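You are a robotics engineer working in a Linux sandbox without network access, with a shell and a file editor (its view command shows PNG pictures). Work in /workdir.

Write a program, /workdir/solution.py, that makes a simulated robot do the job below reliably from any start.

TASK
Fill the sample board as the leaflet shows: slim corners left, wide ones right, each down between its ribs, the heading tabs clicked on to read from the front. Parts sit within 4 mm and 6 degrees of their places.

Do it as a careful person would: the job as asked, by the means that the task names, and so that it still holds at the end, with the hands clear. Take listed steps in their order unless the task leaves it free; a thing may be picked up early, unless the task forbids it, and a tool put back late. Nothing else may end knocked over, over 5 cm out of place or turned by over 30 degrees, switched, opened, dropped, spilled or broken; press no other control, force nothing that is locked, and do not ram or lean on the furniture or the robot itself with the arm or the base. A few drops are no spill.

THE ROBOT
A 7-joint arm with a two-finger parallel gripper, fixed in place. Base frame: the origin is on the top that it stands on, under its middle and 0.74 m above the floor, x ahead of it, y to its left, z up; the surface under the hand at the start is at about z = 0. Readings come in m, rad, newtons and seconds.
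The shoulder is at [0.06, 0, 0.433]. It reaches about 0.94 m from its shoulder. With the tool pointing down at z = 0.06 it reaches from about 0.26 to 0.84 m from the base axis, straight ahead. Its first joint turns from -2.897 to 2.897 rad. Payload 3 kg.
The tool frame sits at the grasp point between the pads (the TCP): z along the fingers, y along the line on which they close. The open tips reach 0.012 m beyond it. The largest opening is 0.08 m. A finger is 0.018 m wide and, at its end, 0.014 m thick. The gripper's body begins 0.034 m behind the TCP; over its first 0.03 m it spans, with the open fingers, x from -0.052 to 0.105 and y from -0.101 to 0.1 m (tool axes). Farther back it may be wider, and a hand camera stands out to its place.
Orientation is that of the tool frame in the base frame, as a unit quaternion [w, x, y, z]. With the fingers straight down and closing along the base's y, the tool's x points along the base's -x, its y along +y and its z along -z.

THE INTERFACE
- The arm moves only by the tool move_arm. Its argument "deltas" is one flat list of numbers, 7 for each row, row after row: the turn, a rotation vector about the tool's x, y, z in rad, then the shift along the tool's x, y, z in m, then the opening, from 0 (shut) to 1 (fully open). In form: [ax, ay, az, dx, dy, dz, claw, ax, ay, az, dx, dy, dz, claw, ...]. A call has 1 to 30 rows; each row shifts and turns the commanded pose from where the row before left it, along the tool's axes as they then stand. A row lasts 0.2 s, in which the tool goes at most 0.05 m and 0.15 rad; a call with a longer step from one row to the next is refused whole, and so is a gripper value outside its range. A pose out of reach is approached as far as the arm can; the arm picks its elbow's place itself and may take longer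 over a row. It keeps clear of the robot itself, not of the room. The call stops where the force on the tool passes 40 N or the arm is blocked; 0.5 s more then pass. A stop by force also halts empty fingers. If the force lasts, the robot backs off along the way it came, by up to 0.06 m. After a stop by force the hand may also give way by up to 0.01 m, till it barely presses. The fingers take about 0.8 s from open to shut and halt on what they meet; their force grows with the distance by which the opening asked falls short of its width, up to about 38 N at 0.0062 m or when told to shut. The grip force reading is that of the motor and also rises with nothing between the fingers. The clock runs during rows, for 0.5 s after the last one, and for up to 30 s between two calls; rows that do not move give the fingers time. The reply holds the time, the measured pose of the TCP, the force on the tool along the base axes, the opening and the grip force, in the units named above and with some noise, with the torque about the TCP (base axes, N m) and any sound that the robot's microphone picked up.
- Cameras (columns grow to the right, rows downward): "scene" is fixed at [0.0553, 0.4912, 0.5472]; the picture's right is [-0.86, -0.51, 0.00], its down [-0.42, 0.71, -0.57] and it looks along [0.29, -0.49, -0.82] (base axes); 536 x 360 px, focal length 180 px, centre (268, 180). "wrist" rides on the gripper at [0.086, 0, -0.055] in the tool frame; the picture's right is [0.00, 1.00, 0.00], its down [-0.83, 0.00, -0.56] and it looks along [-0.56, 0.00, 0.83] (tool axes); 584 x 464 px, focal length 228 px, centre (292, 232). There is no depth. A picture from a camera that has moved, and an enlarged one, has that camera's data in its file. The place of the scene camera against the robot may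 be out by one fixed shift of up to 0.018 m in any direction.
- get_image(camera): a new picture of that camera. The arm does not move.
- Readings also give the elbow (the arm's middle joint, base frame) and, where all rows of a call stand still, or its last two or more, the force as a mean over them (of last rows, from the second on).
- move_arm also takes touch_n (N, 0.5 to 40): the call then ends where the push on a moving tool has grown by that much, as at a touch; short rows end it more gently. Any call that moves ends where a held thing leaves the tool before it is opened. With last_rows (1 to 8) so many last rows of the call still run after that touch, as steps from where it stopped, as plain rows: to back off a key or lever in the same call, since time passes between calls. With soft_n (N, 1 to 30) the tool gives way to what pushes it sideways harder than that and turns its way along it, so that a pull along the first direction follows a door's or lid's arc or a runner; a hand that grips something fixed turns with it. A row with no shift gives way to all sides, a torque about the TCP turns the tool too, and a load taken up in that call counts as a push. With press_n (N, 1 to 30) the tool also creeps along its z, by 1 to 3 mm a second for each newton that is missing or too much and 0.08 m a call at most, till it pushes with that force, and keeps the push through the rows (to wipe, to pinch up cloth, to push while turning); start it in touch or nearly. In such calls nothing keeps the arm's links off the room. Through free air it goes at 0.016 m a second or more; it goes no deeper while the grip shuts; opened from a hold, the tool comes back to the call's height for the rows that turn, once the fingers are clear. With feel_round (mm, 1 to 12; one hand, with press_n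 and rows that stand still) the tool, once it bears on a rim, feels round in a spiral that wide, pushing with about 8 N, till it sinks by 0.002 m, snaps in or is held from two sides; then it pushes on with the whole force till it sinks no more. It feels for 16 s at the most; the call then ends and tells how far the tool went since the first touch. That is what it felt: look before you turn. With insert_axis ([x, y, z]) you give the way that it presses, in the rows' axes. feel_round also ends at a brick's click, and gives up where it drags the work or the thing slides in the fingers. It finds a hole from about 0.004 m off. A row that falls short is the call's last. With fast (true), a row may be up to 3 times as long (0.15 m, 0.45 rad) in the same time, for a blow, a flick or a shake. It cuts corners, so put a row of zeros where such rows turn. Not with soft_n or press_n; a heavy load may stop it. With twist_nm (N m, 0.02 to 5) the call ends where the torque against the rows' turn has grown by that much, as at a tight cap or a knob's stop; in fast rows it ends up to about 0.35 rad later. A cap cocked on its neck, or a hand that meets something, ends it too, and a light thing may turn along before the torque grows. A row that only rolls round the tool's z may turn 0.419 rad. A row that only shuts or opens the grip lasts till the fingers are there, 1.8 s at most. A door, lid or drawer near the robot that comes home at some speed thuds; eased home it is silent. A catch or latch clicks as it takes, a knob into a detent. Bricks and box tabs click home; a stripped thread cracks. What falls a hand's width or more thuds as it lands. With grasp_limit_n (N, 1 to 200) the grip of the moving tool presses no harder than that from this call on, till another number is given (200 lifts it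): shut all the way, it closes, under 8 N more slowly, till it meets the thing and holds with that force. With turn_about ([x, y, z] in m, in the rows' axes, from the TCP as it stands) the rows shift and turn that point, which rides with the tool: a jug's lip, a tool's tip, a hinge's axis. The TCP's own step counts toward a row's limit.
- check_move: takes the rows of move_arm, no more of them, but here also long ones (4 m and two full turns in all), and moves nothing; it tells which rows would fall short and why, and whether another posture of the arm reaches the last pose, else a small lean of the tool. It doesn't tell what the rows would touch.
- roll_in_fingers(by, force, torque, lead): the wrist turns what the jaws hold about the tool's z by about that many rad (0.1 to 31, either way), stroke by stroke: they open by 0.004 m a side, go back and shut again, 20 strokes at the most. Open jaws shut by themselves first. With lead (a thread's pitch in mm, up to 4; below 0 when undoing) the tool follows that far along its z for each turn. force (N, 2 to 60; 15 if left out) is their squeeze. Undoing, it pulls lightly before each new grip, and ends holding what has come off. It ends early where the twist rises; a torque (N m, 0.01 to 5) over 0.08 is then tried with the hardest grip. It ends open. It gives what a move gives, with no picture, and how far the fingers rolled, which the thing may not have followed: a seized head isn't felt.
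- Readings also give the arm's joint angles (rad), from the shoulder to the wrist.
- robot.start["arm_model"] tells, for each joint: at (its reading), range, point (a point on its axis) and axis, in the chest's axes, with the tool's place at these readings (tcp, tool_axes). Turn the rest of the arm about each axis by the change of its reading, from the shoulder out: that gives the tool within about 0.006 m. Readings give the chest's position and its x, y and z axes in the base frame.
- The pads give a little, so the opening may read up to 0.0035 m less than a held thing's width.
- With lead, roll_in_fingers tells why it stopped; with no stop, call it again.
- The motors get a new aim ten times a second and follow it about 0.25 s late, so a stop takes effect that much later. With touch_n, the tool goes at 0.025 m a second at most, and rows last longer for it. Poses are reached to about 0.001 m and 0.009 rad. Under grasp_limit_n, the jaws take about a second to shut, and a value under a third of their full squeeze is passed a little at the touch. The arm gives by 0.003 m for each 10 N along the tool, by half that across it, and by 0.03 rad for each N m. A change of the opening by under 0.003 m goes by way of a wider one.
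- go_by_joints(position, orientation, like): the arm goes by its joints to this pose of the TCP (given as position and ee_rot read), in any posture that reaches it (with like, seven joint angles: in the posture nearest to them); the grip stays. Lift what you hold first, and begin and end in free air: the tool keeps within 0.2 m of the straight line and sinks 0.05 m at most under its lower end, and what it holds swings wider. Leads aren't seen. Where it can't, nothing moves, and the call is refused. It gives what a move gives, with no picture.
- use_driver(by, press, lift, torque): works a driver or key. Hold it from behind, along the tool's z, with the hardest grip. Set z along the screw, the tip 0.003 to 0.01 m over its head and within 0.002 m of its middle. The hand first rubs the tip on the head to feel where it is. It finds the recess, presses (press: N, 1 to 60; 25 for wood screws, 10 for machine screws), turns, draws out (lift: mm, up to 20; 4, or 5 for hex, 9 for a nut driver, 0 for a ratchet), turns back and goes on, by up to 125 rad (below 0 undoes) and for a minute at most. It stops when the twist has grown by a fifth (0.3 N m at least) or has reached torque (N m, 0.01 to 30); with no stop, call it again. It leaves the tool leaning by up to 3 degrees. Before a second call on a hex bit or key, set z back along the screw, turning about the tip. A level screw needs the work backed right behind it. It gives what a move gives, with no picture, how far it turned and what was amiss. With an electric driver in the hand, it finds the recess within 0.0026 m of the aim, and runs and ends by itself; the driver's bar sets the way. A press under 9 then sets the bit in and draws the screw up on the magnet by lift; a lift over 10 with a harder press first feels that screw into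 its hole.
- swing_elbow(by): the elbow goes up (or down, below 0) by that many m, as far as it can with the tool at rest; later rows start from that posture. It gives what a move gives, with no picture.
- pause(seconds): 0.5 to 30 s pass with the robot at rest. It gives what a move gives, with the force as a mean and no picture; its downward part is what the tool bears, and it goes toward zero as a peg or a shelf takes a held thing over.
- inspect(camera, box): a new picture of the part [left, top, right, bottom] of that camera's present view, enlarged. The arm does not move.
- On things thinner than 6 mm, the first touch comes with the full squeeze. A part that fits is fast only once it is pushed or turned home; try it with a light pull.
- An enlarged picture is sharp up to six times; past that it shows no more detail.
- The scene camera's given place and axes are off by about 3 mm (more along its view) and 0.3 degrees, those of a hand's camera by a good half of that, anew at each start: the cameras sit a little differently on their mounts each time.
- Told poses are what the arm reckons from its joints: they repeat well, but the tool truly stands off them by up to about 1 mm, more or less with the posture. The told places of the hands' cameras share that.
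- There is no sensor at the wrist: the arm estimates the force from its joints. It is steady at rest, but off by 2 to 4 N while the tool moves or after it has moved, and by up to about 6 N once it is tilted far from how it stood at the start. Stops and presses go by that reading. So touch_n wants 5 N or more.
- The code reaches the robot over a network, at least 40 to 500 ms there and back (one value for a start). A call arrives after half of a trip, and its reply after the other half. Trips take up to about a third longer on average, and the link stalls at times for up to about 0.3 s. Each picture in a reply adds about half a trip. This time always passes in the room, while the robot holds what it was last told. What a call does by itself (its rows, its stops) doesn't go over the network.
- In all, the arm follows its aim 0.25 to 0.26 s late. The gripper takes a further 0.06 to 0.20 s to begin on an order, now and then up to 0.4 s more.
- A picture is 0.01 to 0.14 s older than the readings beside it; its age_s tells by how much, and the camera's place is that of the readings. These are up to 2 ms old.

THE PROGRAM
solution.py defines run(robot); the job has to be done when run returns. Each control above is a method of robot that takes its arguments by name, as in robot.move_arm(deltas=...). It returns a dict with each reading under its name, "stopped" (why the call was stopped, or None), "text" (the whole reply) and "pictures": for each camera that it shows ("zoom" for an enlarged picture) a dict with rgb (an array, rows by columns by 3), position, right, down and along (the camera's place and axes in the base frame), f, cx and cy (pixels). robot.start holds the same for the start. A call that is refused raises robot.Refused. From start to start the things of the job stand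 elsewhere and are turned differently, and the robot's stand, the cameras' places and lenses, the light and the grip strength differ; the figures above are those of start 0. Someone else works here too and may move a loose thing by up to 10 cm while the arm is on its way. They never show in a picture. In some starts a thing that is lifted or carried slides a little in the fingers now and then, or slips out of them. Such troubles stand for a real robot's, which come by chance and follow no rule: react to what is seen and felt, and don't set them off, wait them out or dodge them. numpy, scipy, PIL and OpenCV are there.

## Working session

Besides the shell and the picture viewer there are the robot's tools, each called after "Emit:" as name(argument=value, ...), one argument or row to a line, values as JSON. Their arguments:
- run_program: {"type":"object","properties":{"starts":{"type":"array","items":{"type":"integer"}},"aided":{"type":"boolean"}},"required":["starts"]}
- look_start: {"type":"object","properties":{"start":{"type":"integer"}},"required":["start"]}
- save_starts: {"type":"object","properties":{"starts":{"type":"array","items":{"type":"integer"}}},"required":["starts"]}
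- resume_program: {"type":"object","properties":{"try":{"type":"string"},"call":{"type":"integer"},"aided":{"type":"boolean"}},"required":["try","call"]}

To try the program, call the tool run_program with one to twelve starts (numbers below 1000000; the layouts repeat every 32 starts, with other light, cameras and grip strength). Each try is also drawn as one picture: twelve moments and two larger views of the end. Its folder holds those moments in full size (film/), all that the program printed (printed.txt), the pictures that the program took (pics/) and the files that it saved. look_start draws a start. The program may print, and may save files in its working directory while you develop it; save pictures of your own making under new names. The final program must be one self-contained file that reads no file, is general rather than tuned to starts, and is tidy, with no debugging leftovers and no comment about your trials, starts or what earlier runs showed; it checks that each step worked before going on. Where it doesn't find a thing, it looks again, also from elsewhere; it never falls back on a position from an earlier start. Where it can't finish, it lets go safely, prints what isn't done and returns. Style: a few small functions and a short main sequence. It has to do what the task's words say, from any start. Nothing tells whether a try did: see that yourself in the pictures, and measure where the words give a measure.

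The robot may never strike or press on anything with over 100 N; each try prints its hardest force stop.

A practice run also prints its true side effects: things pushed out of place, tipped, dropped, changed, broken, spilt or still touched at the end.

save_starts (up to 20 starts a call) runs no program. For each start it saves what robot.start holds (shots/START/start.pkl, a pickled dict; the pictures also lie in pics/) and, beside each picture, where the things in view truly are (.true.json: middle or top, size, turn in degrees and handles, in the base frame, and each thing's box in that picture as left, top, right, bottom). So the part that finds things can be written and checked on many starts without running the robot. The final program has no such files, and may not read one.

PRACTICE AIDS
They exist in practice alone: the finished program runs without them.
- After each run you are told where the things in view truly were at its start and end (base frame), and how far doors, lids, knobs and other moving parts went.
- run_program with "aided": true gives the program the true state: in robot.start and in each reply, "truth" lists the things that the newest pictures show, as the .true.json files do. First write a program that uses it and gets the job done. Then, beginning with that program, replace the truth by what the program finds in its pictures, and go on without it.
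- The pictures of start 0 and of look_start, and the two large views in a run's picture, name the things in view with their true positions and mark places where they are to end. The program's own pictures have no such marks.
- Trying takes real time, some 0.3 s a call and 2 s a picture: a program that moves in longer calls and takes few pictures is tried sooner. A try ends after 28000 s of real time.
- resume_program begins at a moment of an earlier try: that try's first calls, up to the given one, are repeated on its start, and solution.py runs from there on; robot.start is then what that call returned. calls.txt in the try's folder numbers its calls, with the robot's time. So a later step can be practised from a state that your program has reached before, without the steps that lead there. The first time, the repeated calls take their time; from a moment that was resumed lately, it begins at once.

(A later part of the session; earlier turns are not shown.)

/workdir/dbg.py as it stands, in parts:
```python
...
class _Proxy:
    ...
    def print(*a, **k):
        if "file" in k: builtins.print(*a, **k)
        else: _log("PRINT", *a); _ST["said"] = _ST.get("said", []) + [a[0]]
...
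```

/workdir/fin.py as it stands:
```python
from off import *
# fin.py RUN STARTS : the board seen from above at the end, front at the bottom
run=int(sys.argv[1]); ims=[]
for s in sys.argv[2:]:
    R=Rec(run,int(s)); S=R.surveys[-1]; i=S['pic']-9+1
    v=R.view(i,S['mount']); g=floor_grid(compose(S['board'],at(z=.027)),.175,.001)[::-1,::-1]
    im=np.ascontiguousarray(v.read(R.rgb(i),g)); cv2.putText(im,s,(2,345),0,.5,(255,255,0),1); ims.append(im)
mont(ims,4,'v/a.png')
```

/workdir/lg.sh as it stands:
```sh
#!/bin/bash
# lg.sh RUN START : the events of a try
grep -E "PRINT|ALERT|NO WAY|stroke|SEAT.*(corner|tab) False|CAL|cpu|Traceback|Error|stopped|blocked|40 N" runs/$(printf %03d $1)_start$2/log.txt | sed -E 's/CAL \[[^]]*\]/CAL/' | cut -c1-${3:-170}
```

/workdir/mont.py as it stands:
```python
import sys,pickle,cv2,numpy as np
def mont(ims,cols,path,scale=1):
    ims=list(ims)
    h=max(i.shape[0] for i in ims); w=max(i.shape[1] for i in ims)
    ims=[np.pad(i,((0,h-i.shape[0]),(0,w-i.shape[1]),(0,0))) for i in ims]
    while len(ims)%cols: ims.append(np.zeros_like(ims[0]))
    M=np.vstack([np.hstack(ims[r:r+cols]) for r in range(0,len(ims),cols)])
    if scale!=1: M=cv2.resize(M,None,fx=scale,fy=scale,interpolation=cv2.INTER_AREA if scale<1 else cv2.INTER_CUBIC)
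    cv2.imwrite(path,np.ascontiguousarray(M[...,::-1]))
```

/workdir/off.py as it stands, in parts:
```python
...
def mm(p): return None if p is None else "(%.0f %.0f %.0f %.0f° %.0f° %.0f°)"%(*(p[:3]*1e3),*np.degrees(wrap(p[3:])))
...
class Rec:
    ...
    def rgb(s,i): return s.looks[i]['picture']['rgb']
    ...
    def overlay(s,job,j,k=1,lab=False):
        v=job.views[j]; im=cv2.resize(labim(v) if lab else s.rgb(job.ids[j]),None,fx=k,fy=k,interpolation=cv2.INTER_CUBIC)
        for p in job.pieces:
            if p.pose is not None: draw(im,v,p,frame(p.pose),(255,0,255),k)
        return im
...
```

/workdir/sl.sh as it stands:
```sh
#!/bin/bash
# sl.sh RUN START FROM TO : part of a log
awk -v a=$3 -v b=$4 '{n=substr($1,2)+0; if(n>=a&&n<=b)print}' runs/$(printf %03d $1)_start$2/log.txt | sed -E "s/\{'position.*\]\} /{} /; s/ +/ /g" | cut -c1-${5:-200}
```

Emit:
run_program(
  starts=[10,5,22,23,26,29],
  aided=true,
)

```text
start 10: the program ran to its end; ended at 1076 s after 784 calls; force stops 3, the hardest at 40 N; side effects: none; picture: runs/021_start10/film.png
truly, at the start (base frame, m): sample board middle [0.272, 0.28, 0.011], turned -86.0 degrees; slim black corner sample middle [0.229, 0.032, 0.009], turned -93.0 degrees; slim white corner sample middle [0.315, 0.53, 0.009], turned -93.0 degrees; slim gold corner sample middle [0.292, -0.113, 0.009], turned -93.0 degrees; slim brown corner sample middle [0.169, 0.688, 0.009], turned -102.0 degrees; slim red corner sample middle [0.393, 0.54, 0.009], turned -93.0 degrees; medium black corner sample middle [0.212, -0.084, 0.009], turned -86.0 degrees; medium white corner sample middle [0.214, 0.532, 0.009], turned 174.0 degrees; medium gold corner sample middle [0.391, 0.657, 0.009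], turned -90.0 degrees; medium brown corner sample middle [0.391, 0.034, 0.009], turned -89.0 degrees; medium red corner sample middle [0.321, 0.037, 0.009], turned -94.0 degrees; wide black corner sample middle [0.397, -0.09, 0.009], turned -86.0 degrees; wide white corner sample middle [0.319, 0.658, 0.009], turned -92.0 degrees; wide gold corner sample middle [0.459, 0.033, 0.009], turned -87.0 degrees; wide brown corner sample middle [0.47, 0.693, 0.009], turned -94.0 degrees; wide red corner sample middle [0.459, 0.534, 0.009], turned -89.0 degrees
truly, at the end (base frame, m): sample board middle [0.272, 0.278, 0.011], turned -86.0 degrees; slim black corner sample middle [0.351, 0.392, 0.023], turned -87.0 degrees; slim white corner sample middle [0.299, 0.388, 0.023], turned -86.0 degrees; slim gold corner sample middle [0.249, 0.384, 0.023], turned -86.0 degrees; slim brown corner sample middle [0.198, 0.381, 0.023], turned -86.0 degrees; slim red corner sample middle [0.147, 0.377, 0.023], turned -86.0 degrees; medium black corner sample middle [0.356, 0.284, 0.023], turned -86.0 degrees; medium white corner sample middle [0.306, 0.281, 0.023], turned -85.0 degrees; medium gold corner sample middle [0.255, 0.277, 0.023], turned -86.0 degrees; medium brown corner sample middle [0.205, 0.273, 0.023], turned -86.0 degrees; medium red corner sample middle [0.154, 0.27, 0.023], turned -86.0 degrees; wide black corner sample middle [0.362, 0.176, 0.023], turned -86.0 degrees; wide white corner sample middle [0.311, 0.172, 0.023], turned -86.0 degrees; wide gold corner sample middle [0.261, 0.17, 0.023], turned -86.0 degrees; wide brown corner sample middle [0.21, 0.166, 0.023], turned -85.0 degrees; wide red corner sample middle [0.158, 0.163, 0.023], turned -86.0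 degrees
3 prints; last: The board is filled.

start 5: the program ran to its end; ended at 804 s after 634 calls; force stops 1, the hardest at 40 N; side effects: none; picture: runs/021_start5/film.png
truly, at the start (base frame, m): sample board middle [0.367, -0.073, 0.011], turned -91.0 degrees; slim white corner sample middle [0.305, 0.172, 0.009], turned -106.0 degrees; slim brown corner sample middle [0.257, 0.336, 0.009], turned -95.0 degrees; slim red corner sample middle [0.427, 0.184, 0.009], turned -69.0 degrees; medium white corner sample middle [0.197, 0.188, 0.009], turned -123.0 degrees; medium gold corner sample middle [0.445, 0.325, 0.009], turned -90.0 degrees; wide white corner sample middle [0.369, 0.308, 0.009], turned -92.0 degrees; wide gold corner sample middle [0.509, -0.317, 0.009], turned -87.0 degrees; wide brown corner sample middle [0.529, 0.309, 0.009], turned -92.0 degrees; wide red corner sample middle [0.509, 0.184, 0.009], turned -89.0 degrees; blue heading tab middle [0.623, 0.213, 0.007], turned -82.0 degrees; orange heading tab middle [0.643, -0.346, 0.007], turned 59.0 degrees; sample board leaflet middle [0.644, -0.065, 0.133], turned -90.0 degrees
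truly, at the end (base frame, m): sample board middle [0.367, -0.072, 0.011], turned -91.0 degrees; slim black corner sample middle [0.455, 0.034, 0.023], turned -91.0 degrees; slim white corner sample middle [0.404, 0.035, 0.023], turned -91.0 degrees; slim gold corner sample middle [0.354, 0.037, 0.023], turned -92.0 degrees; slim brown corner sample middle [0.303, 0.038, 0.023], turned -91.0 degrees; slim red corner sample middle [0.251, 0.037, 0.023], turned -91.0 degrees; medium black corner sample middle [0.451, -0.074, 0.023], turned -92.0 degrees; medium white corner sample middle [0.401, -0.073, 0.023], turned -91.0 degrees; medium gold corner sample middle [0.35, -0.072, 0.023], turned -91.0 degrees; medium brown corner sample middle [0.299, -0.07, 0.023], turned -92.0 degrees; medium red corner sample middle [0.248, -0.071, 0.023], turned -91.0 degrees; wide black corner sample middle [0.448, -0.182, 0.023], turned -91.0 degrees; wide white corner sample middle [0.397, -0.181, 0.023], turned -91.0 degrees; wide gold corner sample middle [0.346, -0.18, 0.023], turned -91.0 degrees; wide brown corner sample middle [0.296, -0.179, 0.023], turned -91.0 degrees; wide red corner sample middle [0.245, -0.177, 0.023], turned -91.0 degrees
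3 prints; last: The board is filled.

start 22: the program ran to its end; ended at 1990 s after 1300 calls; force stops 0; side effects: none; picture: runs/021_start22/film.png
truly, at the start (base frame, m): sample board middle [0.287, 0.283, 0.011], turned -95.0 degrees; slim black corner sample middle [0.302, 0.034, 0.009], turned -89.0 degrees; slim white corner sample middle [0.363, 0.533, 0.009], turned -75.0 degrees; slim gold corner sample middle [0.352, -0.081, 0.009], turned -81.0 degrees; slim brown corner sample middle [0.215, 0.668, 0.009], turned -106.0 degrees; slim red corner sample middle [0.442, 0.533, 0.009], turned -87.0 degrees; medium black corner sample middle [0.249, -0.086, 0.009], turned -114.0 degrees; medium white corner sample middle [0.233, 0.534, 0.009], turned -95.0 degrees; medium gold corner sample middle [0.461, 0.679, 0.009], turned -91.0 degrees; medium brown corner sample middle [0.441, 0.034, 0.009], turned -89.0 degrees; medium red corner sample middle [0.371, 0.037, 0.009], turned -94.0 degrees; wide black corner sample middle [0.461, -0.099, 0.009], turned -101.0 degrees; wide white corner sample middle [0.369, 0.658, 0.009], turned -92.0 degrees; wide gold corner sample middle [0.509, 0.033, 0.009], turned -87.0 degrees; wide brown corner sample middle [0.558, 0.677, 0.009], turned -117.0 degrees; wide red corner sample middle [0.509, 0.534, 0.009], turned -89.0 degrees
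truly, at the end (base frame, m): sample board middle [0.287, 0.283, 0.011], turned -95.0 degrees; slim black corner sample middle [0.383, 0.383, 0.023], turned -95.0 degrees; slim white corner sample middle [0.332, 0.387, 0.023], turned -95.0 degrees; slim gold corner sample middle [0.281, 0.392, 0.023], turned -96.0 degrees; slim brown corner sample middle [0.231, 0.397, 0.023], turned -95.0 degrees; slim red corner sample middle [0.18, 0.402, 0.023], turned -96.0 degrees; medium black corner sample middle [0.371, 0.276, 0.023], turned -95.0 degrees; medium white corner sample middle [0.32, 0.279, 0.023], turned -95.0 degrees; medium gold corner sample middle [0.27, 0.286, 0.023], turned -95.0 degrees; medium brown corner sample middle [0.219, 0.289, 0.023], turned -96.0 degrees; medium red corner sample middle [0.168, 0.294, 0.023], turned -95.0 degrees; wide black corner sample middle [0.359, 0.168, 0.023], turned -95.0 degrees; wide white corner sample middle [0.308, 0.173, 0.023], turned -95.0 degrees; wide gold corner sample middle [0.258, 0.177, 0.023], turned -95.0 degrees; wide brown corner sample middle [0.207, 0.182, 0.023], turned -96.0 degrees; wide red corner sample middle [0.156, 0.187, 0.023], turned -95.0 degrees
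6 prints; last: ot.go_by_joints(position=pose[:3].tolist(), orientation=orientation.tolist(), like=joints[0].tolist()))
              ~~~~~~~~~~~~~~~~~~~~~~~^^^^^^^^^^^^^^^^^^^^^^^^^^^^^^^^^^^^^^^^^^^^^^^^^^^^^^^^^^^^^^^^^^^^^^^^^^^^^^^^^^^^^^^
  File "solution.py", line 1159, in f
    if _ST["n"] > _CAP: raise RuntimeError("call cap")
                        ^^^^^^^^^^^^^^^^^^^^^^^^^^^^^^
RuntimeError: call cap

start 23: the program ran to its end; ended at 1090 s after 745 calls; force stops 2, the hardest at 40 N; side effects: none; picture: runs/021_start23/film.png
truly, at the start (base frame, m): sample board middle [0.298, 0.241, 0.011], turned -88.0 degrees; slim black corner sample middle [0.198, 0.001, 0.009], turned -81.0 degrees; slim white corner sample middle [0.362, 0.485, 0.009], turned -88.0 degrees; slim gold corner sample middle [0.353, -0.178, 0.009], turned -96.0 degrees; slim brown corner sample middle [0.286, 0.614, 0.009], turned -67.0 degrees; slim red corner sample middle [0.443, 0.483, 0.009], turned -87.0 degrees; medium black corner sample middle [0.249, -0.163, 0.009], turned -119.0 degrees; medium white corner sample middle [0.278, 0.483, 0.009], turned -82.0 degrees; medium gold corner sample middle [0.445, 0.641, 0.009], turned -85.0 degrees; medium brown corner sample middle [0.441, -0.016, 0.009], turned -89.0 degrees; medium red corner sample middle [0.371, -0.013, 0.009], turned -94.0 degrees; wide black corner sample middle [0.45, -0.156, 0.009], turned -91.0 degrees; wide white corner sample middle [0.369, 0.608, 0.009], turned -92.0 degrees; wide gold corner sample middle [0.519, -0.035, 0.009], turned -77.0 degrees; wide brown corner sample middle [0.532, 0.645, 0.009], turned -81.0 degrees; wide red corner sample middle [0.509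, 0.484, 0.009], turned -89.0 degrees
truly, at the end (base frame, m): sample board middle [0.298, 0.24, 0.011], turned -88.0 degrees; slim black corner sample middle [0.38, 0.351, 0.023], turned -88.0 degrees; slim white corner sample middle [0.329, 0.35, 0.023], turned -88.0 degrees; slim gold corner sample middle [0.279, 0.347, 0.023], turned -88.0 degrees; slim brown corner sample middle [0.229, 0.346, 0.023], turned -88.0 degrees; slim red corner sample middle [0.177, 0.343, 0.023], turned -88.0 degrees; medium black corner sample middle [0.383, 0.243, 0.023], turned -88.0 degrees; medium white corner sample middle [0.331, 0.242, 0.023], turned -88.0 degrees; medium gold corner sample middle [0.281, 0.24, 0.023], turned -88.0 degrees; medium brown corner sample middle [0.23, 0.238, 0.023], turned -87.0 degrees; medium red corner sample middle [0.179, 0.236, 0.023], turned -88.0 degrees; wide black corner sample middle [0.385, 0.136, 0.023], turned -88.0 degrees; wide white corner sample middle [0.333, 0.133, 0.023], turned -88.0 degrees; wide gold corner sample middle [0.284, 0.132, 0.023], turned -88.0 degrees; wide brown corner sample middle [0.232, 0.13, 0.023], turned -88.0 degrees; wide red corner sample middle [0.181, 0.128, 0.023], turned -88.0 degrees
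2 prints; last: The board is filled.

start 26: the program ran to its end; ended at 800 s after 584 calls; force stops 1, the hardest at 40 N; side effects: none; picture: runs/021_start26/film.png
truly, at the start (base frame, m): sample board middle [0.356, 0.239, 0.011], turned -87.0 degrees; slim black corner sample middle [0.302, -0.016, 0.009], turned -89.0 degrees; slim white corner sample middle [0.373, 0.486, 0.009], turned -92.0 degrees; slim gold corner sample middle [0.274, -0.171, 0.009], turned -55.0 degrees; slim brown corner sample middle [0.274, 0.605, 0.009], turned -89.0 degrees; slim red corner sample middle [0.443, 0.483, 0.009], turned -87.0 degrees; medium black corner sample middle [0.196, -0.042, 0.009], turned -49.0 degrees; medium white corner sample middle [0.277, 0.494, 0.009], turned -91.0 degrees; medium gold corner sample middle [0.441, 0.607, 0.009], turned -90.0 degrees; medium brown corner sample middle [0.441, -0.016, 0.009], turned -89.0 degrees; medium red corner sample middle [0.371, -0.013, 0.009], turned -94.0 degrees; wide black corner sample middle [0.451, -0.152, 0.009], turned -85.0 degrees; wide white corner sample middle [0.369, 0.608, 0.009], turned -92.0 degrees; wide gold corner sample middle [0.516, -0.035, 0.009], turned -88.0 degrees; wide brown corner sample middle [0.525, 0.644, 0.009], turned -99.0 degrees; wide red corner sample middle [0.509, 0.484, 0.009], turned -89.0 degrees
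truly, at the end (base frame, m): sample board middle [0.356, 0.24, 0.011], turned -87.0 degrees; slim black corner sample middle [0.436, 0.352, 0.023], turned -87.0 degrees; slim white corner sample middle [0.384, 0.35, 0.023], turned -87.0 degrees; slim gold corner sample middle [0.334, 0.346, 0.023], turned -87.0 degrees; slim brown corner sample middle [0.283, 0.344, 0.023], turned -86.0 degrees; slim red corner sample middle [0.232, 0.341, 0.023], turned -87.0 degrees; medium black corner sample middle [0.44, 0.244, 0.023], turned -88.0 degrees; medium white corner sample middle [0.389, 0.241, 0.023], turned -87.0 degrees; medium gold corner sample middle [0.339, 0.24, 0.023], turned -87.0 degrees; medium brown corner sample middle [0.287, 0.236, 0.023], turned -87.0 degrees; medium red corner sample middle [0.237, 0.234, 0.023], turned -87.0 degrees; wide black corner sample middle [0.444, 0.137, 0.023], turned -87.0 degrees; wide white corner sample middle [0.393, 0.134, 0.023], turned -87.0 degrees; wide gold corner sample middle [0.343, 0.131, 0.023], turned -87.0 degrees; wide brown corner sample middle [0.292, 0.128, 0.023], turned -87.0 degrees; wide red corner sample middle [0.241, 0.125, 0.023], turned -87.0 degrees
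2 prints; last: The board is filled.

start 29: the program ran to its end; ended at 1192 s after 936 calls; force stops 3, the hardest at 40 N; side effects: none; picture: runs/021_start29/film.png
truly, at the start (base frame, m): sample board middle [0.329, 0.125, 0.011], turned -89.0 degrees; slim black corner sample middle [0.299, -0.13, 0.009], turned -90.0 degrees; slim white corner sample middle [0.373, 0.386, 0.009], turned -92.0 degrees; slim gold corner sample middle [0.327, -0.266, 0.009], turned -108.0 degrees; slim brown corner sample middle [0.179, 0.468, 0.009], turned -62.0 degrees; slim red corner sample middle [0.443, 0.383, 0.009], turned -87.0 degrees; medium black corner sample middle [0.189, -0.161, 0.009], turned -63.0 degrees; medium white corner sample middle [0.297, 0.394, 0.009], turned -92.0 degrees; medium gold corner sample middle [0.441, 0.507, 0.009], turned -90.0 degrees; medium brown corner sample middle [0.441, -0.116, 0.009], turned -89.0 degrees; medium red corner sample middle [0.371, -0.113, 0.009], turned -94.0 degrees; wide black corner sample middle [0.458, -0.283, 0.009], turned -85.0 degrees; wide white corner sample middle [0.369, 0.508, 0.009], turned -92.0 degrees; wide gold corner sample middle [0.509, -0.117, 0.009], turned -87.0 degrees; wide brown corner sample middle [0.518, 0.539, 0.009], turned -92.0 degrees; wide red corner sample middle [0.523, 0.404, 0.009], turned -94.0 degrees
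truly, at the end (base frame, m): sample board middle [0.273, 0.144, 0.011], turned -89.0 degrees; slim black corner sample middle [0.357, 0.253, 0.023], turned -89.0 degrees; slim white corner sample middle [0.306, 0.252, 0.023], turned -89.0 degrees; slim gold corner sample middle [0.256, 0.252, 0.023], turned -89.0 degrees; slim brown corner sample middle [0.205, 0.251, 0.023], turned -89.0 degrees; slim red corner sample middle [0.154, 0.25, 0.023], turned -89.0 degrees; medium black corner sample middle [0.358, 0.145, 0.023], turned -89.0 degrees; medium white corner sample middle [0.306, 0.145, 0.023], turned -89.0 degrees; medium gold corner sample middle [0.256, 0.143, 0.023], turned -90.0 degrees; medium brown corner sample middle [0.205, 0.143, 0.023], turned -89.0 degrees; medium red corner sample middle [0.154, 0.142, 0.023], turned -89.0 degrees; wide black corner sample middle [0.358, 0.038, 0.023], turned -89.0 degrees; wide white corner sample middle [0.306, 0.036, 0.023], turned -89.0 degrees; wide gold corner sample middle [0.255, 0.035, 0.023], turned -89.0 degrees; wide brown corner sample middle [0.204, 0.035, 0.023], turned -89.0 degrees; wide red corner sample middle [0.523, 0.404, 0.009], turned -94.0 degrees
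4 prints; last: Not done: wide red corner
```

```bash
cd /workdir; ls runs | tail -7; for s in 10 5 22 23 26 29; do echo == $s; ./lg.sh 21 $s 170 | grep -v -E "touch_n|cpu|File|raise"; grep LIE runs/021_start$s/log.txt | head -3; done; python fin.py 21 10 5 23 26 22 29
```

```text
020_start14
021_start10
021_start22
021_start23
021_start26
021_start29
021_start5
== 10
[24] CAL (272.1 278.6 0.0 4.4°) 0.075
[262] PRINT Trying again: the medium black corner is not where it was.
[289] CAL (272.1 278.6 0.0 4.3°) 0.071
[368] CHOOSE stroke wide red corner at (225.2 165.0 19.0 138.8°) (209.7 163.9 50.9 3.8° 32° 0°) (175.6 163.0 45.9 4.3° 32° 0°) 0.0
[378]   move_arm 20 {'press_n': 8} [201.3, 163.8, 51.2] w0.3 F [-1.0, 0.0, -1.0] q4 2.80 side -68 t538 stopped in row 8: the force on the tool passed its limit at 40 N (t
[380]   move_arm 16 {'press_n': 8} [197.1, 164.4, 51.0] w0.0 F [-1.0, -1.0, -1.0] q4 2.81 side -70 t541 stopped in row 7: the force on the tool passed its limit at 40 N (
[385]   move_arm 4 {'press_n': 10} [177.6, 162.5, 50.6] w0.0 F [-1.0, -1.0, -0.0] q4 2.84 side -86 t550 stopped in row 2: the force on the tool passed its limit at 40 N (
[508] CHOOSE medium tab up at (615.1 556.1 0.0 -106.4°) NO WAY
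[508] CHOOSE stroke medium tab at (615.1 556.1 0.0 -106.4°) (570.8 583.1 25.0 58.6°) (490.8 583.1 25.0 58.6°) 0.08
[547] CAL (271.8 278.0 0.0 4.3°) 0.087
[664]   go_by_joints 0  [571.2, -50.6, 57.1] w0.0 F [-3.0, 0.0, -1.0] q4 2.24 side -2 t926 the held thing left the tool stopped: the held thing left the tool; the command
[664] PRINT Trying again: the held thing left the tool.
[690] CAL (271.5 277.6 0.0 4.2°) 0.114
[764] CAL (271.3 277.0 0.0 4.0°) 0.103
[784] PRINT The board is filled.
== 5
[23] CAL (367.3 -72.7 0.0 -1.1°) 0.088
[124]   move_arm 1  [405.6, 53.7, 31.4] w69.2 F [-1.0, 0.0, 0.0] q4 2.68 side 5 t172 stopped in row 1: the force on the tool passed its limit at 40 N (the readings are fr
[175]   move_arm 3  [444.6, -335.6, 59.6] w0.0 F [-1.0, 1.0, 1.0] q4 2.25 side 2 t238 stopped in row 3: the held thing left the tool 
[175] PRINT Trying again: stopped in row 3: the held thing left the tool.
[199] CAL (367.4 -72.2 0.0 -1.2°) 0.097
[295]   go_by_joints 0  [371.4, -162.6, 59.6] w0.0 F [-2.0, 1.0, 1.0] q4 2.73 side 2 t393 the held thing left the tool stopped: the held thing left the tool; the commande
[295] PRINT Trying again: the held thing left the tool.
[321] CAL (367.6 -72.4 0.0 -1.2°) 0.106
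[612] CAL (367.7 -72.1 0.0 -1.0°) 0.126
[634] PRINT The board is filled.
== 22
[22] CAL (288.0 283.8 0.0 -5.4°) 0.082
[127] PRINT Trying again: stopped in row 2: the force on the tool changed by as much as was asked.
[154] CAL (288.0 283.8 0.0 -5.3°) 0.077
[186]   go_by_joints 0  [287.4, 68.8, 59.2] w0.0 F [2.0, 1.0, -1.0] q4 2.94 side -128 t312 the held thing left the tool stopped: the held thing left the tool; the command
[186] PRINT Trying again: the held thing left the tool.
[215] CAL (288.1 283.7 0.0 -5.3°) 0.07
[301] PRINT Trying again: the medium red corner has slid in the fingers.
[333] CAL (288.1 283.7 0.0 -5.4°) 0.087
[498] PRINT Trying again: the wide red corner has slid in the fingers.
[527] CAL (288.1 283.7 0.0 -5.4°) 0.077
[567] PRINT Trying again: the wide red corner is not where it was.
[597] CAL (288.0 283.7 0.0 -5.3°) 0.092
[615] CHOOSE stroke wide red corner at (198.1 182.8 18.3 129.2°) (182.6 184.4 50.2 -5.8° 32° 0°) (173.5 185.9 45.9 -5.3° 32° 0°) 0.0
[659] CHOOSE stroke wide brown corner at (259.9 177.7 19.0 129.7°) (240.7 179.4 50.1 -5.3° 17° 0°) (220.3 181.6 45.1 -5.3° 17° 0°) 0.0
[757] CHOOSE medium tab up at (663.0 585.4 0.0 -12.8°) NO WAY
[757] CHOOSE stroke medium tab at (663.0 585.4 0.0 -12.8°) (610.9 588.5 27.1 -87.8° 17° -0°) (530.9 588.3 27.1 -87.8° 17° -0°) 0.08
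[800] CAL (287.7 284.0 0.0 -5.2°) 0.096
[846] CAL (287.7 283.8 0.0 -5.3°) 0.084
[895] CAL (287.6 283.8 0.0 -5.2°) 0.092
[971] CAL (287.5 283.7 0.0 -5.2°) 0.114
[1020] CAL (287.6 283.8 0.0 -5.3°) 0.111
[1068] CAL (287.7 283.9 0.0 -5.3°) 0.106
[1117] CAL (287.6 283.9 0.0 -5.4°) 0.109
[1164] CAL (287.5 283.8 0.0 -5.3°) 0.105
[1212] CAL (287.6 283.8 0.0 -5.3°) 0.093
[1261] CAL (287.4 283.9 0.0 -5.3°) 0.113
[1301] Traceback (most recent call last):
RuntimeError: call cap
[1301] PRINT ot.go_by_joints(position=pose[:3].tolist(), orientation=orientation.tolist(), like=joints[0].tolist()))
RuntimeError: call cap
== 23
[26] CAL (298.8 240.8 0.0 2.1°) 0.073
[298] CHOOSE stroke wide red corner at (240.8 129.6 19.0 136.5°) (221.6 129.1 50.1 1.5° 17° 0°) (194.2 128.9 45.1 2.1° 17° 0°) 0.0
[309]   move_arm 16 {'press_n': 8} [213.6, 129.9, 50.1] w0.0 F [-1.0, -0.0, 2.0] q4 2.84 side -60 t466 stopped in row 7: the force on the tool passed its limit at 40 N (t
[311]   move_arm 12 {'press_n': 8} [205.8, 129.8, 49.9] w0.0 F [0.0, -0.0, 2.0] q4 2.84 side -86 t469 stopped in row 7: the force on the tool passed its limit at 40 N (th
[349] SEAT wide red corner False (5.0 -3.7 4.1 -0.1° -1° -0°) False
[358] CHOOSE stroke wide red corner at (232.1 124.6 19.0 135.9°) (216.5 124.3 50.9 0.9° 32° 0°) (197.8 129.0 45.9 2.1° 32° 0°) 0.0
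[506] PRINT Trying again: the medium tab is not where it was.
[536] CAL (298.8 240.6 0.0 2.1°) 0.088
[557] CHOOSE medium tab up at (690.4 585.4 0.0 -72.1°) NO WAY
[557] CHOOSE stroke medium tab at (690.4 585.4 0.0 -72.1°) (676.6 556.6 27.8 175.4° 46° 0°) (596.6 556.5 27.8 175.4° 46° 0°) 0.08
[602] CAL (298.8 240.6 0.0 2.1°) 0.132
[724] CAL (298.6 240.3 0.0 2.1°) 0.108
[745] PRINT The board is filled.
== 26
[22] CAL (354.3 238.3 0.0 3.2°) 0.111
[176]   move_arm 1  [234.8, 249.8, 31.6] w78.4 F [0.0, 1.0, 1.0] q4 2.80 side 5 t253 stopped in row 1: the force on the tool passed its limit at 40 N (the readings are fr
[280] CHOOSE stroke wide red corner at (280.0 126.0 19.0 139.3°) (260.8 124.5 50.1 4.3° 17° 0°) (251.8 124.5 45.1 3.2° 17° -0°) 0.0
[306]   go_by_joints 0  [487.1, 604.9, 61.6] w0.0 F [1.0, -0.0, 1.0] q4 1.28 side -31 t425 the held thing left the tool stopped: the held thing left the tool; the command
[306] PRINT Trying again: the held thing left the tool.
[333] CAL (354.4 238.4 0.0 3.3°) 0.103
[564] CAL (354.2 238.6 0.0 3.3°) 0.107
[584] PRINT The board is filled.
== 29
[25] CAL (329.1 124.4 0.0 1.0°) 0.084
[95] SEAT slim red corner False (3.9 -1.7 4.6 0.3°) False
[103] PRINT Trying again: the slim red corner does not go into its place.
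[140] CAL (272.6 144.4 0.0 1.2°) 0.1
[296] CHOOSE stroke medium red corner at (224.7 143.4 19.0 136.2°) (209.2 143.1 50.9 1.2° 32° 0°) (167.7 142.3 45.9 1.2° 32° 0°) 0.0
[307]   move_arm 24 {'press_n': 8} [176.1, 142.4, 50.8] w2.9 F [1.0, 1.0, -1.0] q4 2.88 side -92 t417 stopped in row 21: the force on the tool passed its limit at 40 N (t
[345] SEAT medium red corner False (5.1 -2.8 4.5 -0.3°) False
[355] PRINT Trying again: the medium red corner is not where it was.
[389] CAL (272.7 144.3 0.0 1.3°) 0.095
[407] CHOOSE stroke medium red corner at (194.8 140.8 19.0 136.9°) (179.2 140.3 50.9 1.9° 32° 0°) (167.8 142.0 45.9 1.3° 32° 0°) 0.0
[516] CHOOSE wide red corner up at (554.5 401.5 0.0 131.5°) NO WAY
[543] CHOOSE stroke wide brown corner at (245.4 35.5 19.0 136.8°) (230.0 35.7 50.9 -28.2° 32° -0°) (221.0 35.9 45.9 -28.7° 32° -0°) 0.0
[555]   move_arm 8 {'press_n': 8} [223.9, 36.3, 49.8] w2.2 F [2.0, 1.0, -3.0] q4 2.86 side -25 t734 stopped in row 8: the force on the tool passed its limit at 40 N (the 
[559]   move_arm 2  [221.1, 35.3, 46.1] w0.0 F [0.0, -4.0, 10.0] q4 2.85 side -29 t738 stopped in row 1: the force on the tool passed its limit at 40 N (the readings are 
[559] PRINT Trying again: stopped in row 1: the force on the tool passed its limit at 40 N (the readings are from after the stop).
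[593] CAL (272.6 144.4 0.0 1.1°) 0.105
[814] CAL (272.8 143.4 0.0 1.0°) 0.114
[833] CHOOSE wide red corner up at (554.3 401.1 0.0 131.2°) NO WAY
[865] CAL (272.6 143.6 0.0 0.9°) 0.13
[884] CHOOSE wide red corner up at (554.6 401.6 0.0 131.5°) NO WAY
[916] CAL (272.3 143.6 0.0 0.9°) 0.108
[936] PRINT Not done: wide red corner
```

View /workdir/v/a.png

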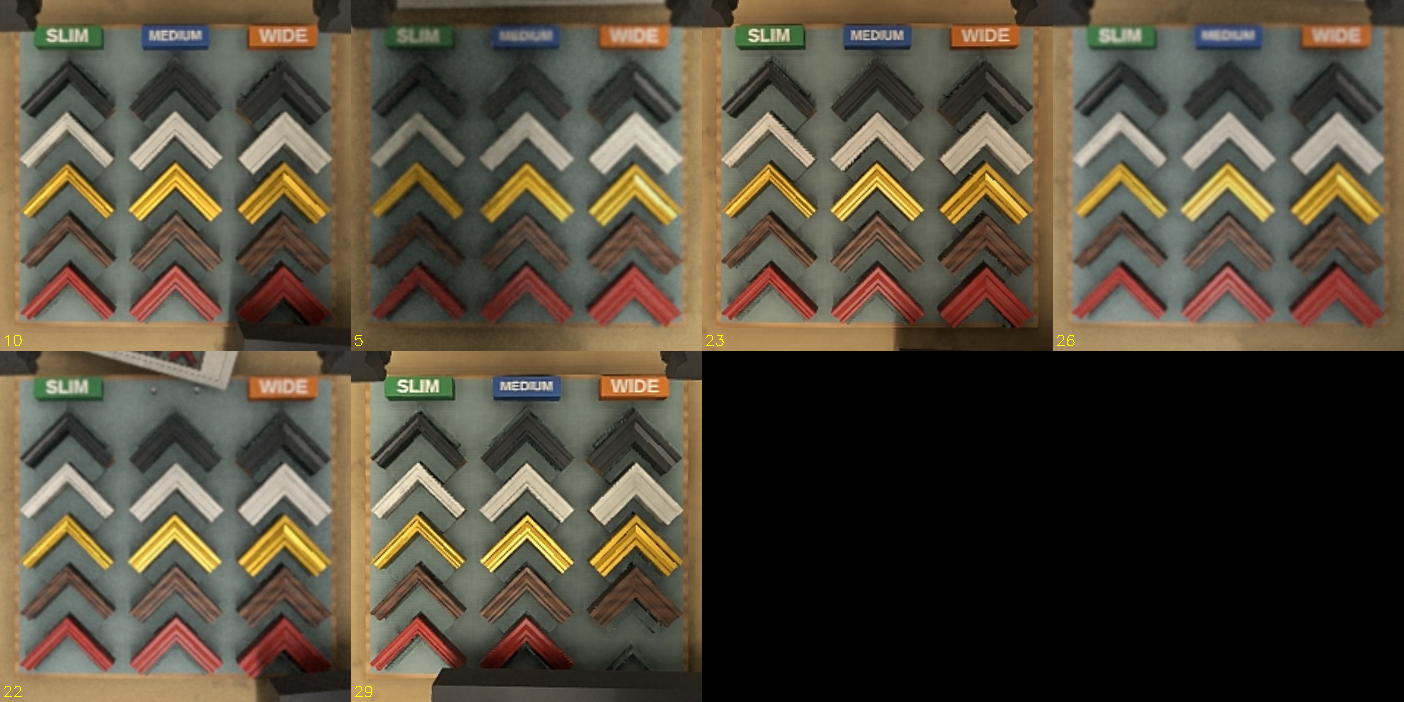

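```bash
cd /workdir && python - <<'EOF'
from off import *
R=Rec(21,22)
print([S['pic'] for S in R.surveys])
for i,L in R.looks.items():
    for t in L['truth'] or []:
        if 'leaflet' in t['name'] or 'blue' in t['name']:
            k=(t['name'][:5],tuple(t['centre']),t['yaw'])
            if k not in globals().setdefault('seen',set()): seen.add(k); print(i,k)
ims=[]
for k in (0,6):
    job=R.job(k); print(k,job.room.foot,job.room.sides,job.room.back,job.room.left,job.room.right,mm(job.room.axes))
    for j in (6,7):
        im=R.overlay(job,j); im[job.views[j].clear==0]//=2; ims.append(im)
mont(ims,2,'v/a.png',.9)
EOF
./sl.sh 21 22 757 778 150
```

```text
[10, 33, 44, 61, 90, 103, 128, 138, 148, 161, 171, 181, 191, 201, 211, 221]
0 0.5504541741293321 (np.float64(0.07368937986954038), np.float64(0.49483913426957105)) 0.7480183378891847 0.7951877185966755 -0.22702233303905867 (0 0 0 0° 0° 0°)
6 0.4481757921709724 (np.float64(0.1516451695714308), np.float64(0.5905834004902925)) 0.7464175122849994 0.797382054759995 -0.22528169089518607 (0 0 0 -0° 0° 0°)
[757] refit slim tab pic 118 score 0.89 moved (-1.5 0.0 0.0 0.9°) err None true-goal None
[757] CHOOSE medium tab up at (663.0 585.4 0.0 -12.8°) NO WAY
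[757] CHOOSE stroke medium tab at (663.0 585.4 0.0 -12.8°) (610.9 588.5 27.1 -87.8° 17° -0°) (530.9 588.3 27.1 -87.8° 17° -0°) 0.08
[758] move_arm 1 [437.2, 378.6, 56.2] w79.6 F [0.0, 0.0, -1.0] q4 2.17 side -1 t1216 
[759] go_by_joints 0 [450.1, 477.7, 56.4] w79.6 F [0.0, 0.0, -1.0] q4 1.83 side -25 t1218 
[760] go_by_joints 0 [450.1, 588.0, 57.6] w79.6 F [1.0, -1.0, -1.0] q4 1.48 side -34 t1220 
[761] go_by_joints 0 [503.3, 587.6, 56.2] w79.6 F [0.0, 0.0, -2.0] q4 1.35 side -32 t1221 
[762] go_by_joints 0 [557.3, 588.0, 56.9] w79.6 F [0.0, 0.0, -0.0] q4 1.15 side -20 t1222 
[763] go_by_joints 0 [610.6, 588.6, 57.1] w79.6 F [1.0, -1.0, -1.0] q4 0.83 side 6 t1224 
[764] move_arm 1 [611.0, 588.6, 37.5] w79.6 F [1.0, 0.0, -1.0] q4 0.75 side 3 t1225 
[765] move_arm 10 {'touch_n': 6} [611.8, 588.7, 27.4] w79.6 F [0.0, -0.0, 0.0] q4 0.67 side -0 t1227 stopped in row 7: the force on the tool changed b
[766] move_arm 4 {'press_n': 8} [612.1, 589.6, 26.9] w79.2 F [-1.0, -3.0, 8.0] q4 0.67 side 1 t1229 
[767] move_arm 30 {'press_n': 8} [560.6, 586.8, 26.5] w80.0 F [3.0, -1.0, 8.0] q4 1.12 side 17 t1236 
[768] move_arm 14 {'press_n': 8} [534.8, 586.0, 26.7] w80.0 F [4.0, -1.0, 8.0] q4 1.25 side 18 t1239 
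[769] move_arm 3 [532.0, 584.9, 50.6] w79.6 F [0.0, -2.0, -2.0] q4 1.31 side 18 t1241 
[770] move_arm 1 [535.5, 586.4, 56.8] w79.6 F [1.0, -2.0, -2.0] q4 1.31 side 20 t1242 
[771] go_by_joints 0 [492.9, 586.2, 56.7] w79.6 F [-0.0, -1.0, -1.0] q4 1.50 side -77 t1250 
[772] go_by_joints 0 [449.5, 586.5, 56.9] w79.6 F [2.0, -2.0, 1.0] q4 1.66 side -24 t1252 
[773] go_by_joints 0 [450.0, 447.5, 113.4] w79.6 F [0.0, -1.0, -0.0] q4 2.19 side 56 t1254 
[774] go_by_joints 0 [450.4, 320.0, 169.9] w79.6 F [0.0, -0.0, -2.0] q4 2.38 side 17 t1257 
[775] go_by_joints 0 [450.0, 211.0, 227.6] w79.6 F [-1.0, 1.0, -2.0] q4 2.47 side 11 t1258 
[776] go_by_joints 0 [429.8, 122.9, 283.3] w79.6 F [0.0, -0.0, -3.0] q4 2.48 side 7 t1260 
[777] go_by_joints 0 [406.1, 53.2, 340.3] w79.6 F [2.0, 1.0, -1.0] q4 2.50 side 2 t1262 
[778] go_by_joints 0 [380.0, 49.8, 339.6] w79.6 F [2.0, 1.0, -1.0] q4 2.58 side 4 t1263 
```

View /workdir/v/a.png

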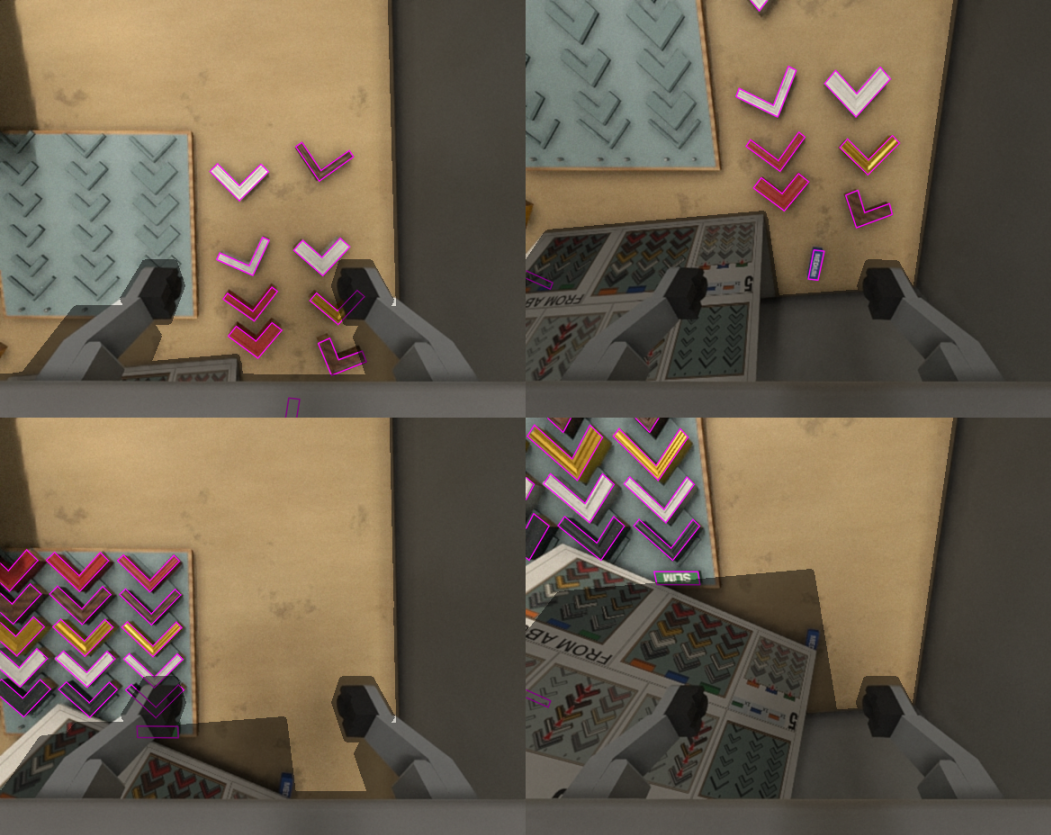

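```bash
cd /workdir && ls runs/021_start22/film/ runs/021_start22 | head -30; python - <<'EOF'
from off import *
R=Rec(21,22)
ids=[97,115,116,117,118,119,120,126]
mont([R.rgb(i) for i in ids],4,'v/a.png',.55)
for k in (5,6):
    job=R.job(k); print(k,job.room.foot,job.room.sides)
EOF
./sl.sh 21 22 736 757 120 | head -30; cat runs/021_start22/printed.txt | head
```

```text
runs/021_start22:
calls.txt
film
film.png
log.txt
pics
printed.txt
rec.pkl
solution.py

runs/021_start22/film/:
00_0s.png
01_45s.png
02_120s.png
03_187s.png
04_293s.png
05_451s.png
06_730s.png
07_899s.png
08_1108s.png
09_1363s.png
10_1675s.png
11_1990s.png
5 0.550786756954125 (np.float64(0.07399840153934541), np.float64(0.4947605772183162))
6 0.4481757921709724 (np.float64(0.1516451695714308), np.float64(0.5905834004902925))
[736] refit wide black corner pic 115 score 0.74 moved (1.3 -1.0 0.0 -2.0°) err (2.1 -0.7 0.0 -2.3°) true-goal (-0.9 -0.
[736] CHOOSE slim tab up at (562.9 -109.8 0.0 -67.7°) grasp (0.0 0.0 15.0 90.0°) w 0.068 to goal
[737] move_arm 1 [361.6, 184.1, 58.6] w80.0 F [1.0, 0.0, -2.0] q4 2.72 side 4 t1184 
[738] go_by_joints 0 [404.4, 66.9, 58.4] w80.0 F [1.0, -1.0, -1.0] q4 2.73 side 2 t1185 
[739] go_by_joints 0 [451.1, -65.5, 57.1] w80.0 F [1.0, 0.0, -2.0] q4 2.60 side -0 t1187 
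[740] go_by_joints 0 [507.2, -88.0, 57.0] w80.0 F [1.0, 1.0, -1.0] q4 2.42 side -0 t1188 
[741] go_by_joints 0 [563.3, -110.1, 56.6] w80.0 F [-0.0, -0.0, -0.0] q4 2.23 side -0 t1190 
[742] refit slim tab pic 116 score 0.99 moved (-1.8 0.3 0.0 0.0°) err None true-goal None
[743] move_arm 2 {'touch_n': 8} [560.9, -109.8, 15.4] w80.0 F [0.0, 0.0, 0.0] q4 2.18 side -1 t1193 
[744] move_arm 1 [561.0, -109.4, 15.5] w67.6 F [-1.0, 0.0, 0.0] q4 2.18 side 1 t1195 
[745] move_arm 3 [561.2, -110.2, 56.8] w67.6 F [0.0, 0.0, -1.0] q4 2.24 side -2 t1196 
[746] go_by_joints 0 [506.3, -87.6, 56.7] w67.6 F [0.0, -1.0, -2.0] q4 2.43 side -2 t1197 
[747] go_by_joints 0 [451.0, -65.1, 57.1] w67.6 F [0.0, -2.0, -1.0] q4 2.60 side -1 t1199 
[748] go_by_joints 0 [450.8, 59.9, 56.9] w67.6 F [0.0, 0.0, -2.0] q4 2.61 side 0 t1200 
[749] go_by_joints 0 [449.6, 201.7, 56.9] w67.6 F [-0.0, 0.0, -2.0] q4 2.48 side -2 t1202 
[750] go_by_joints 0 [437.5, 378.8, 56.6] w67.6 F [0.0, 0.0, -1.0] q4 2.16 side -2 t1204 
[751] go_by_joints 0 [437.7, 378.6, 56.8] w67.6 F [0.0, 0.0, -0.0] q4 2.16 side -2 t1205 
[752] held slim tab pic 117 score 0.99 moved (-1.2 0.0 0.0 0.0°) err None true-goal None
[753] move_arm 1 {'touch_n': 8} [437.9, 377.5, 40.5] w67.6 F [-0.0, 0.0, -0.0] q4 2.14 side -1 t1207 
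[754] move_arm 9 {'touch_n': 8} [437.1, 377.8, 29.5] w67.6 F [-0.0, -2.0, 4.0] q4 2.13 side -0 t1210 heard: snap
[754] SEAT slim tab True (-0.6 -0.4 0.5 -0.2°) True
[755] move_arm 1 [437.1, 377.8, 29.5] w76.6 F [1.0, 1.0, -0.0] q4 2.13 side -2 t1211 
[756] move_arm 2 [437.1, 378.5, 56.4] w76.6 F [0.0, 0.0, -1.0] q4 2.17 side -1 t1212 
[757] refit slim tab pic 118 score 0.89 moved (-1.5 0.0 0.0 0.9°) err None true-goal None
[757] CHOOSE medium tab up at (663.0 585.4 0.0 -12.8°) NO WAY
[757] CHOOSE stroke medium tab at (663.0 585.4 0.0 -12.8°) (610.9 588.5 27.1 -87.8° 17° -0°) (530.9 588.3 27.1 -87.8° 17
6 prints; last: ot.go_by_joints(position=pose[:3].tolist(), orientation=orientation.tolist(), like=joints[0].tolist()))
              ~~~~~~~~~~~~~~~~~~~~~~~^^^^^^^^^^^^^^^^^^^^^^^^^^^^^^^^^^^^^^^^^^^^^^^^^^^^^^^^^^^^^^^^^^^^^^^^^^^^^^^^^^^^^^^
  File "solution.py", line 1159, in f
    if _ST["n"] > _CAP: raise RuntimeError("call cap")
                        ^^^^^^^^^^^^^^^^^^^^^^^^^^^^^^
RuntimeError: call cap
```

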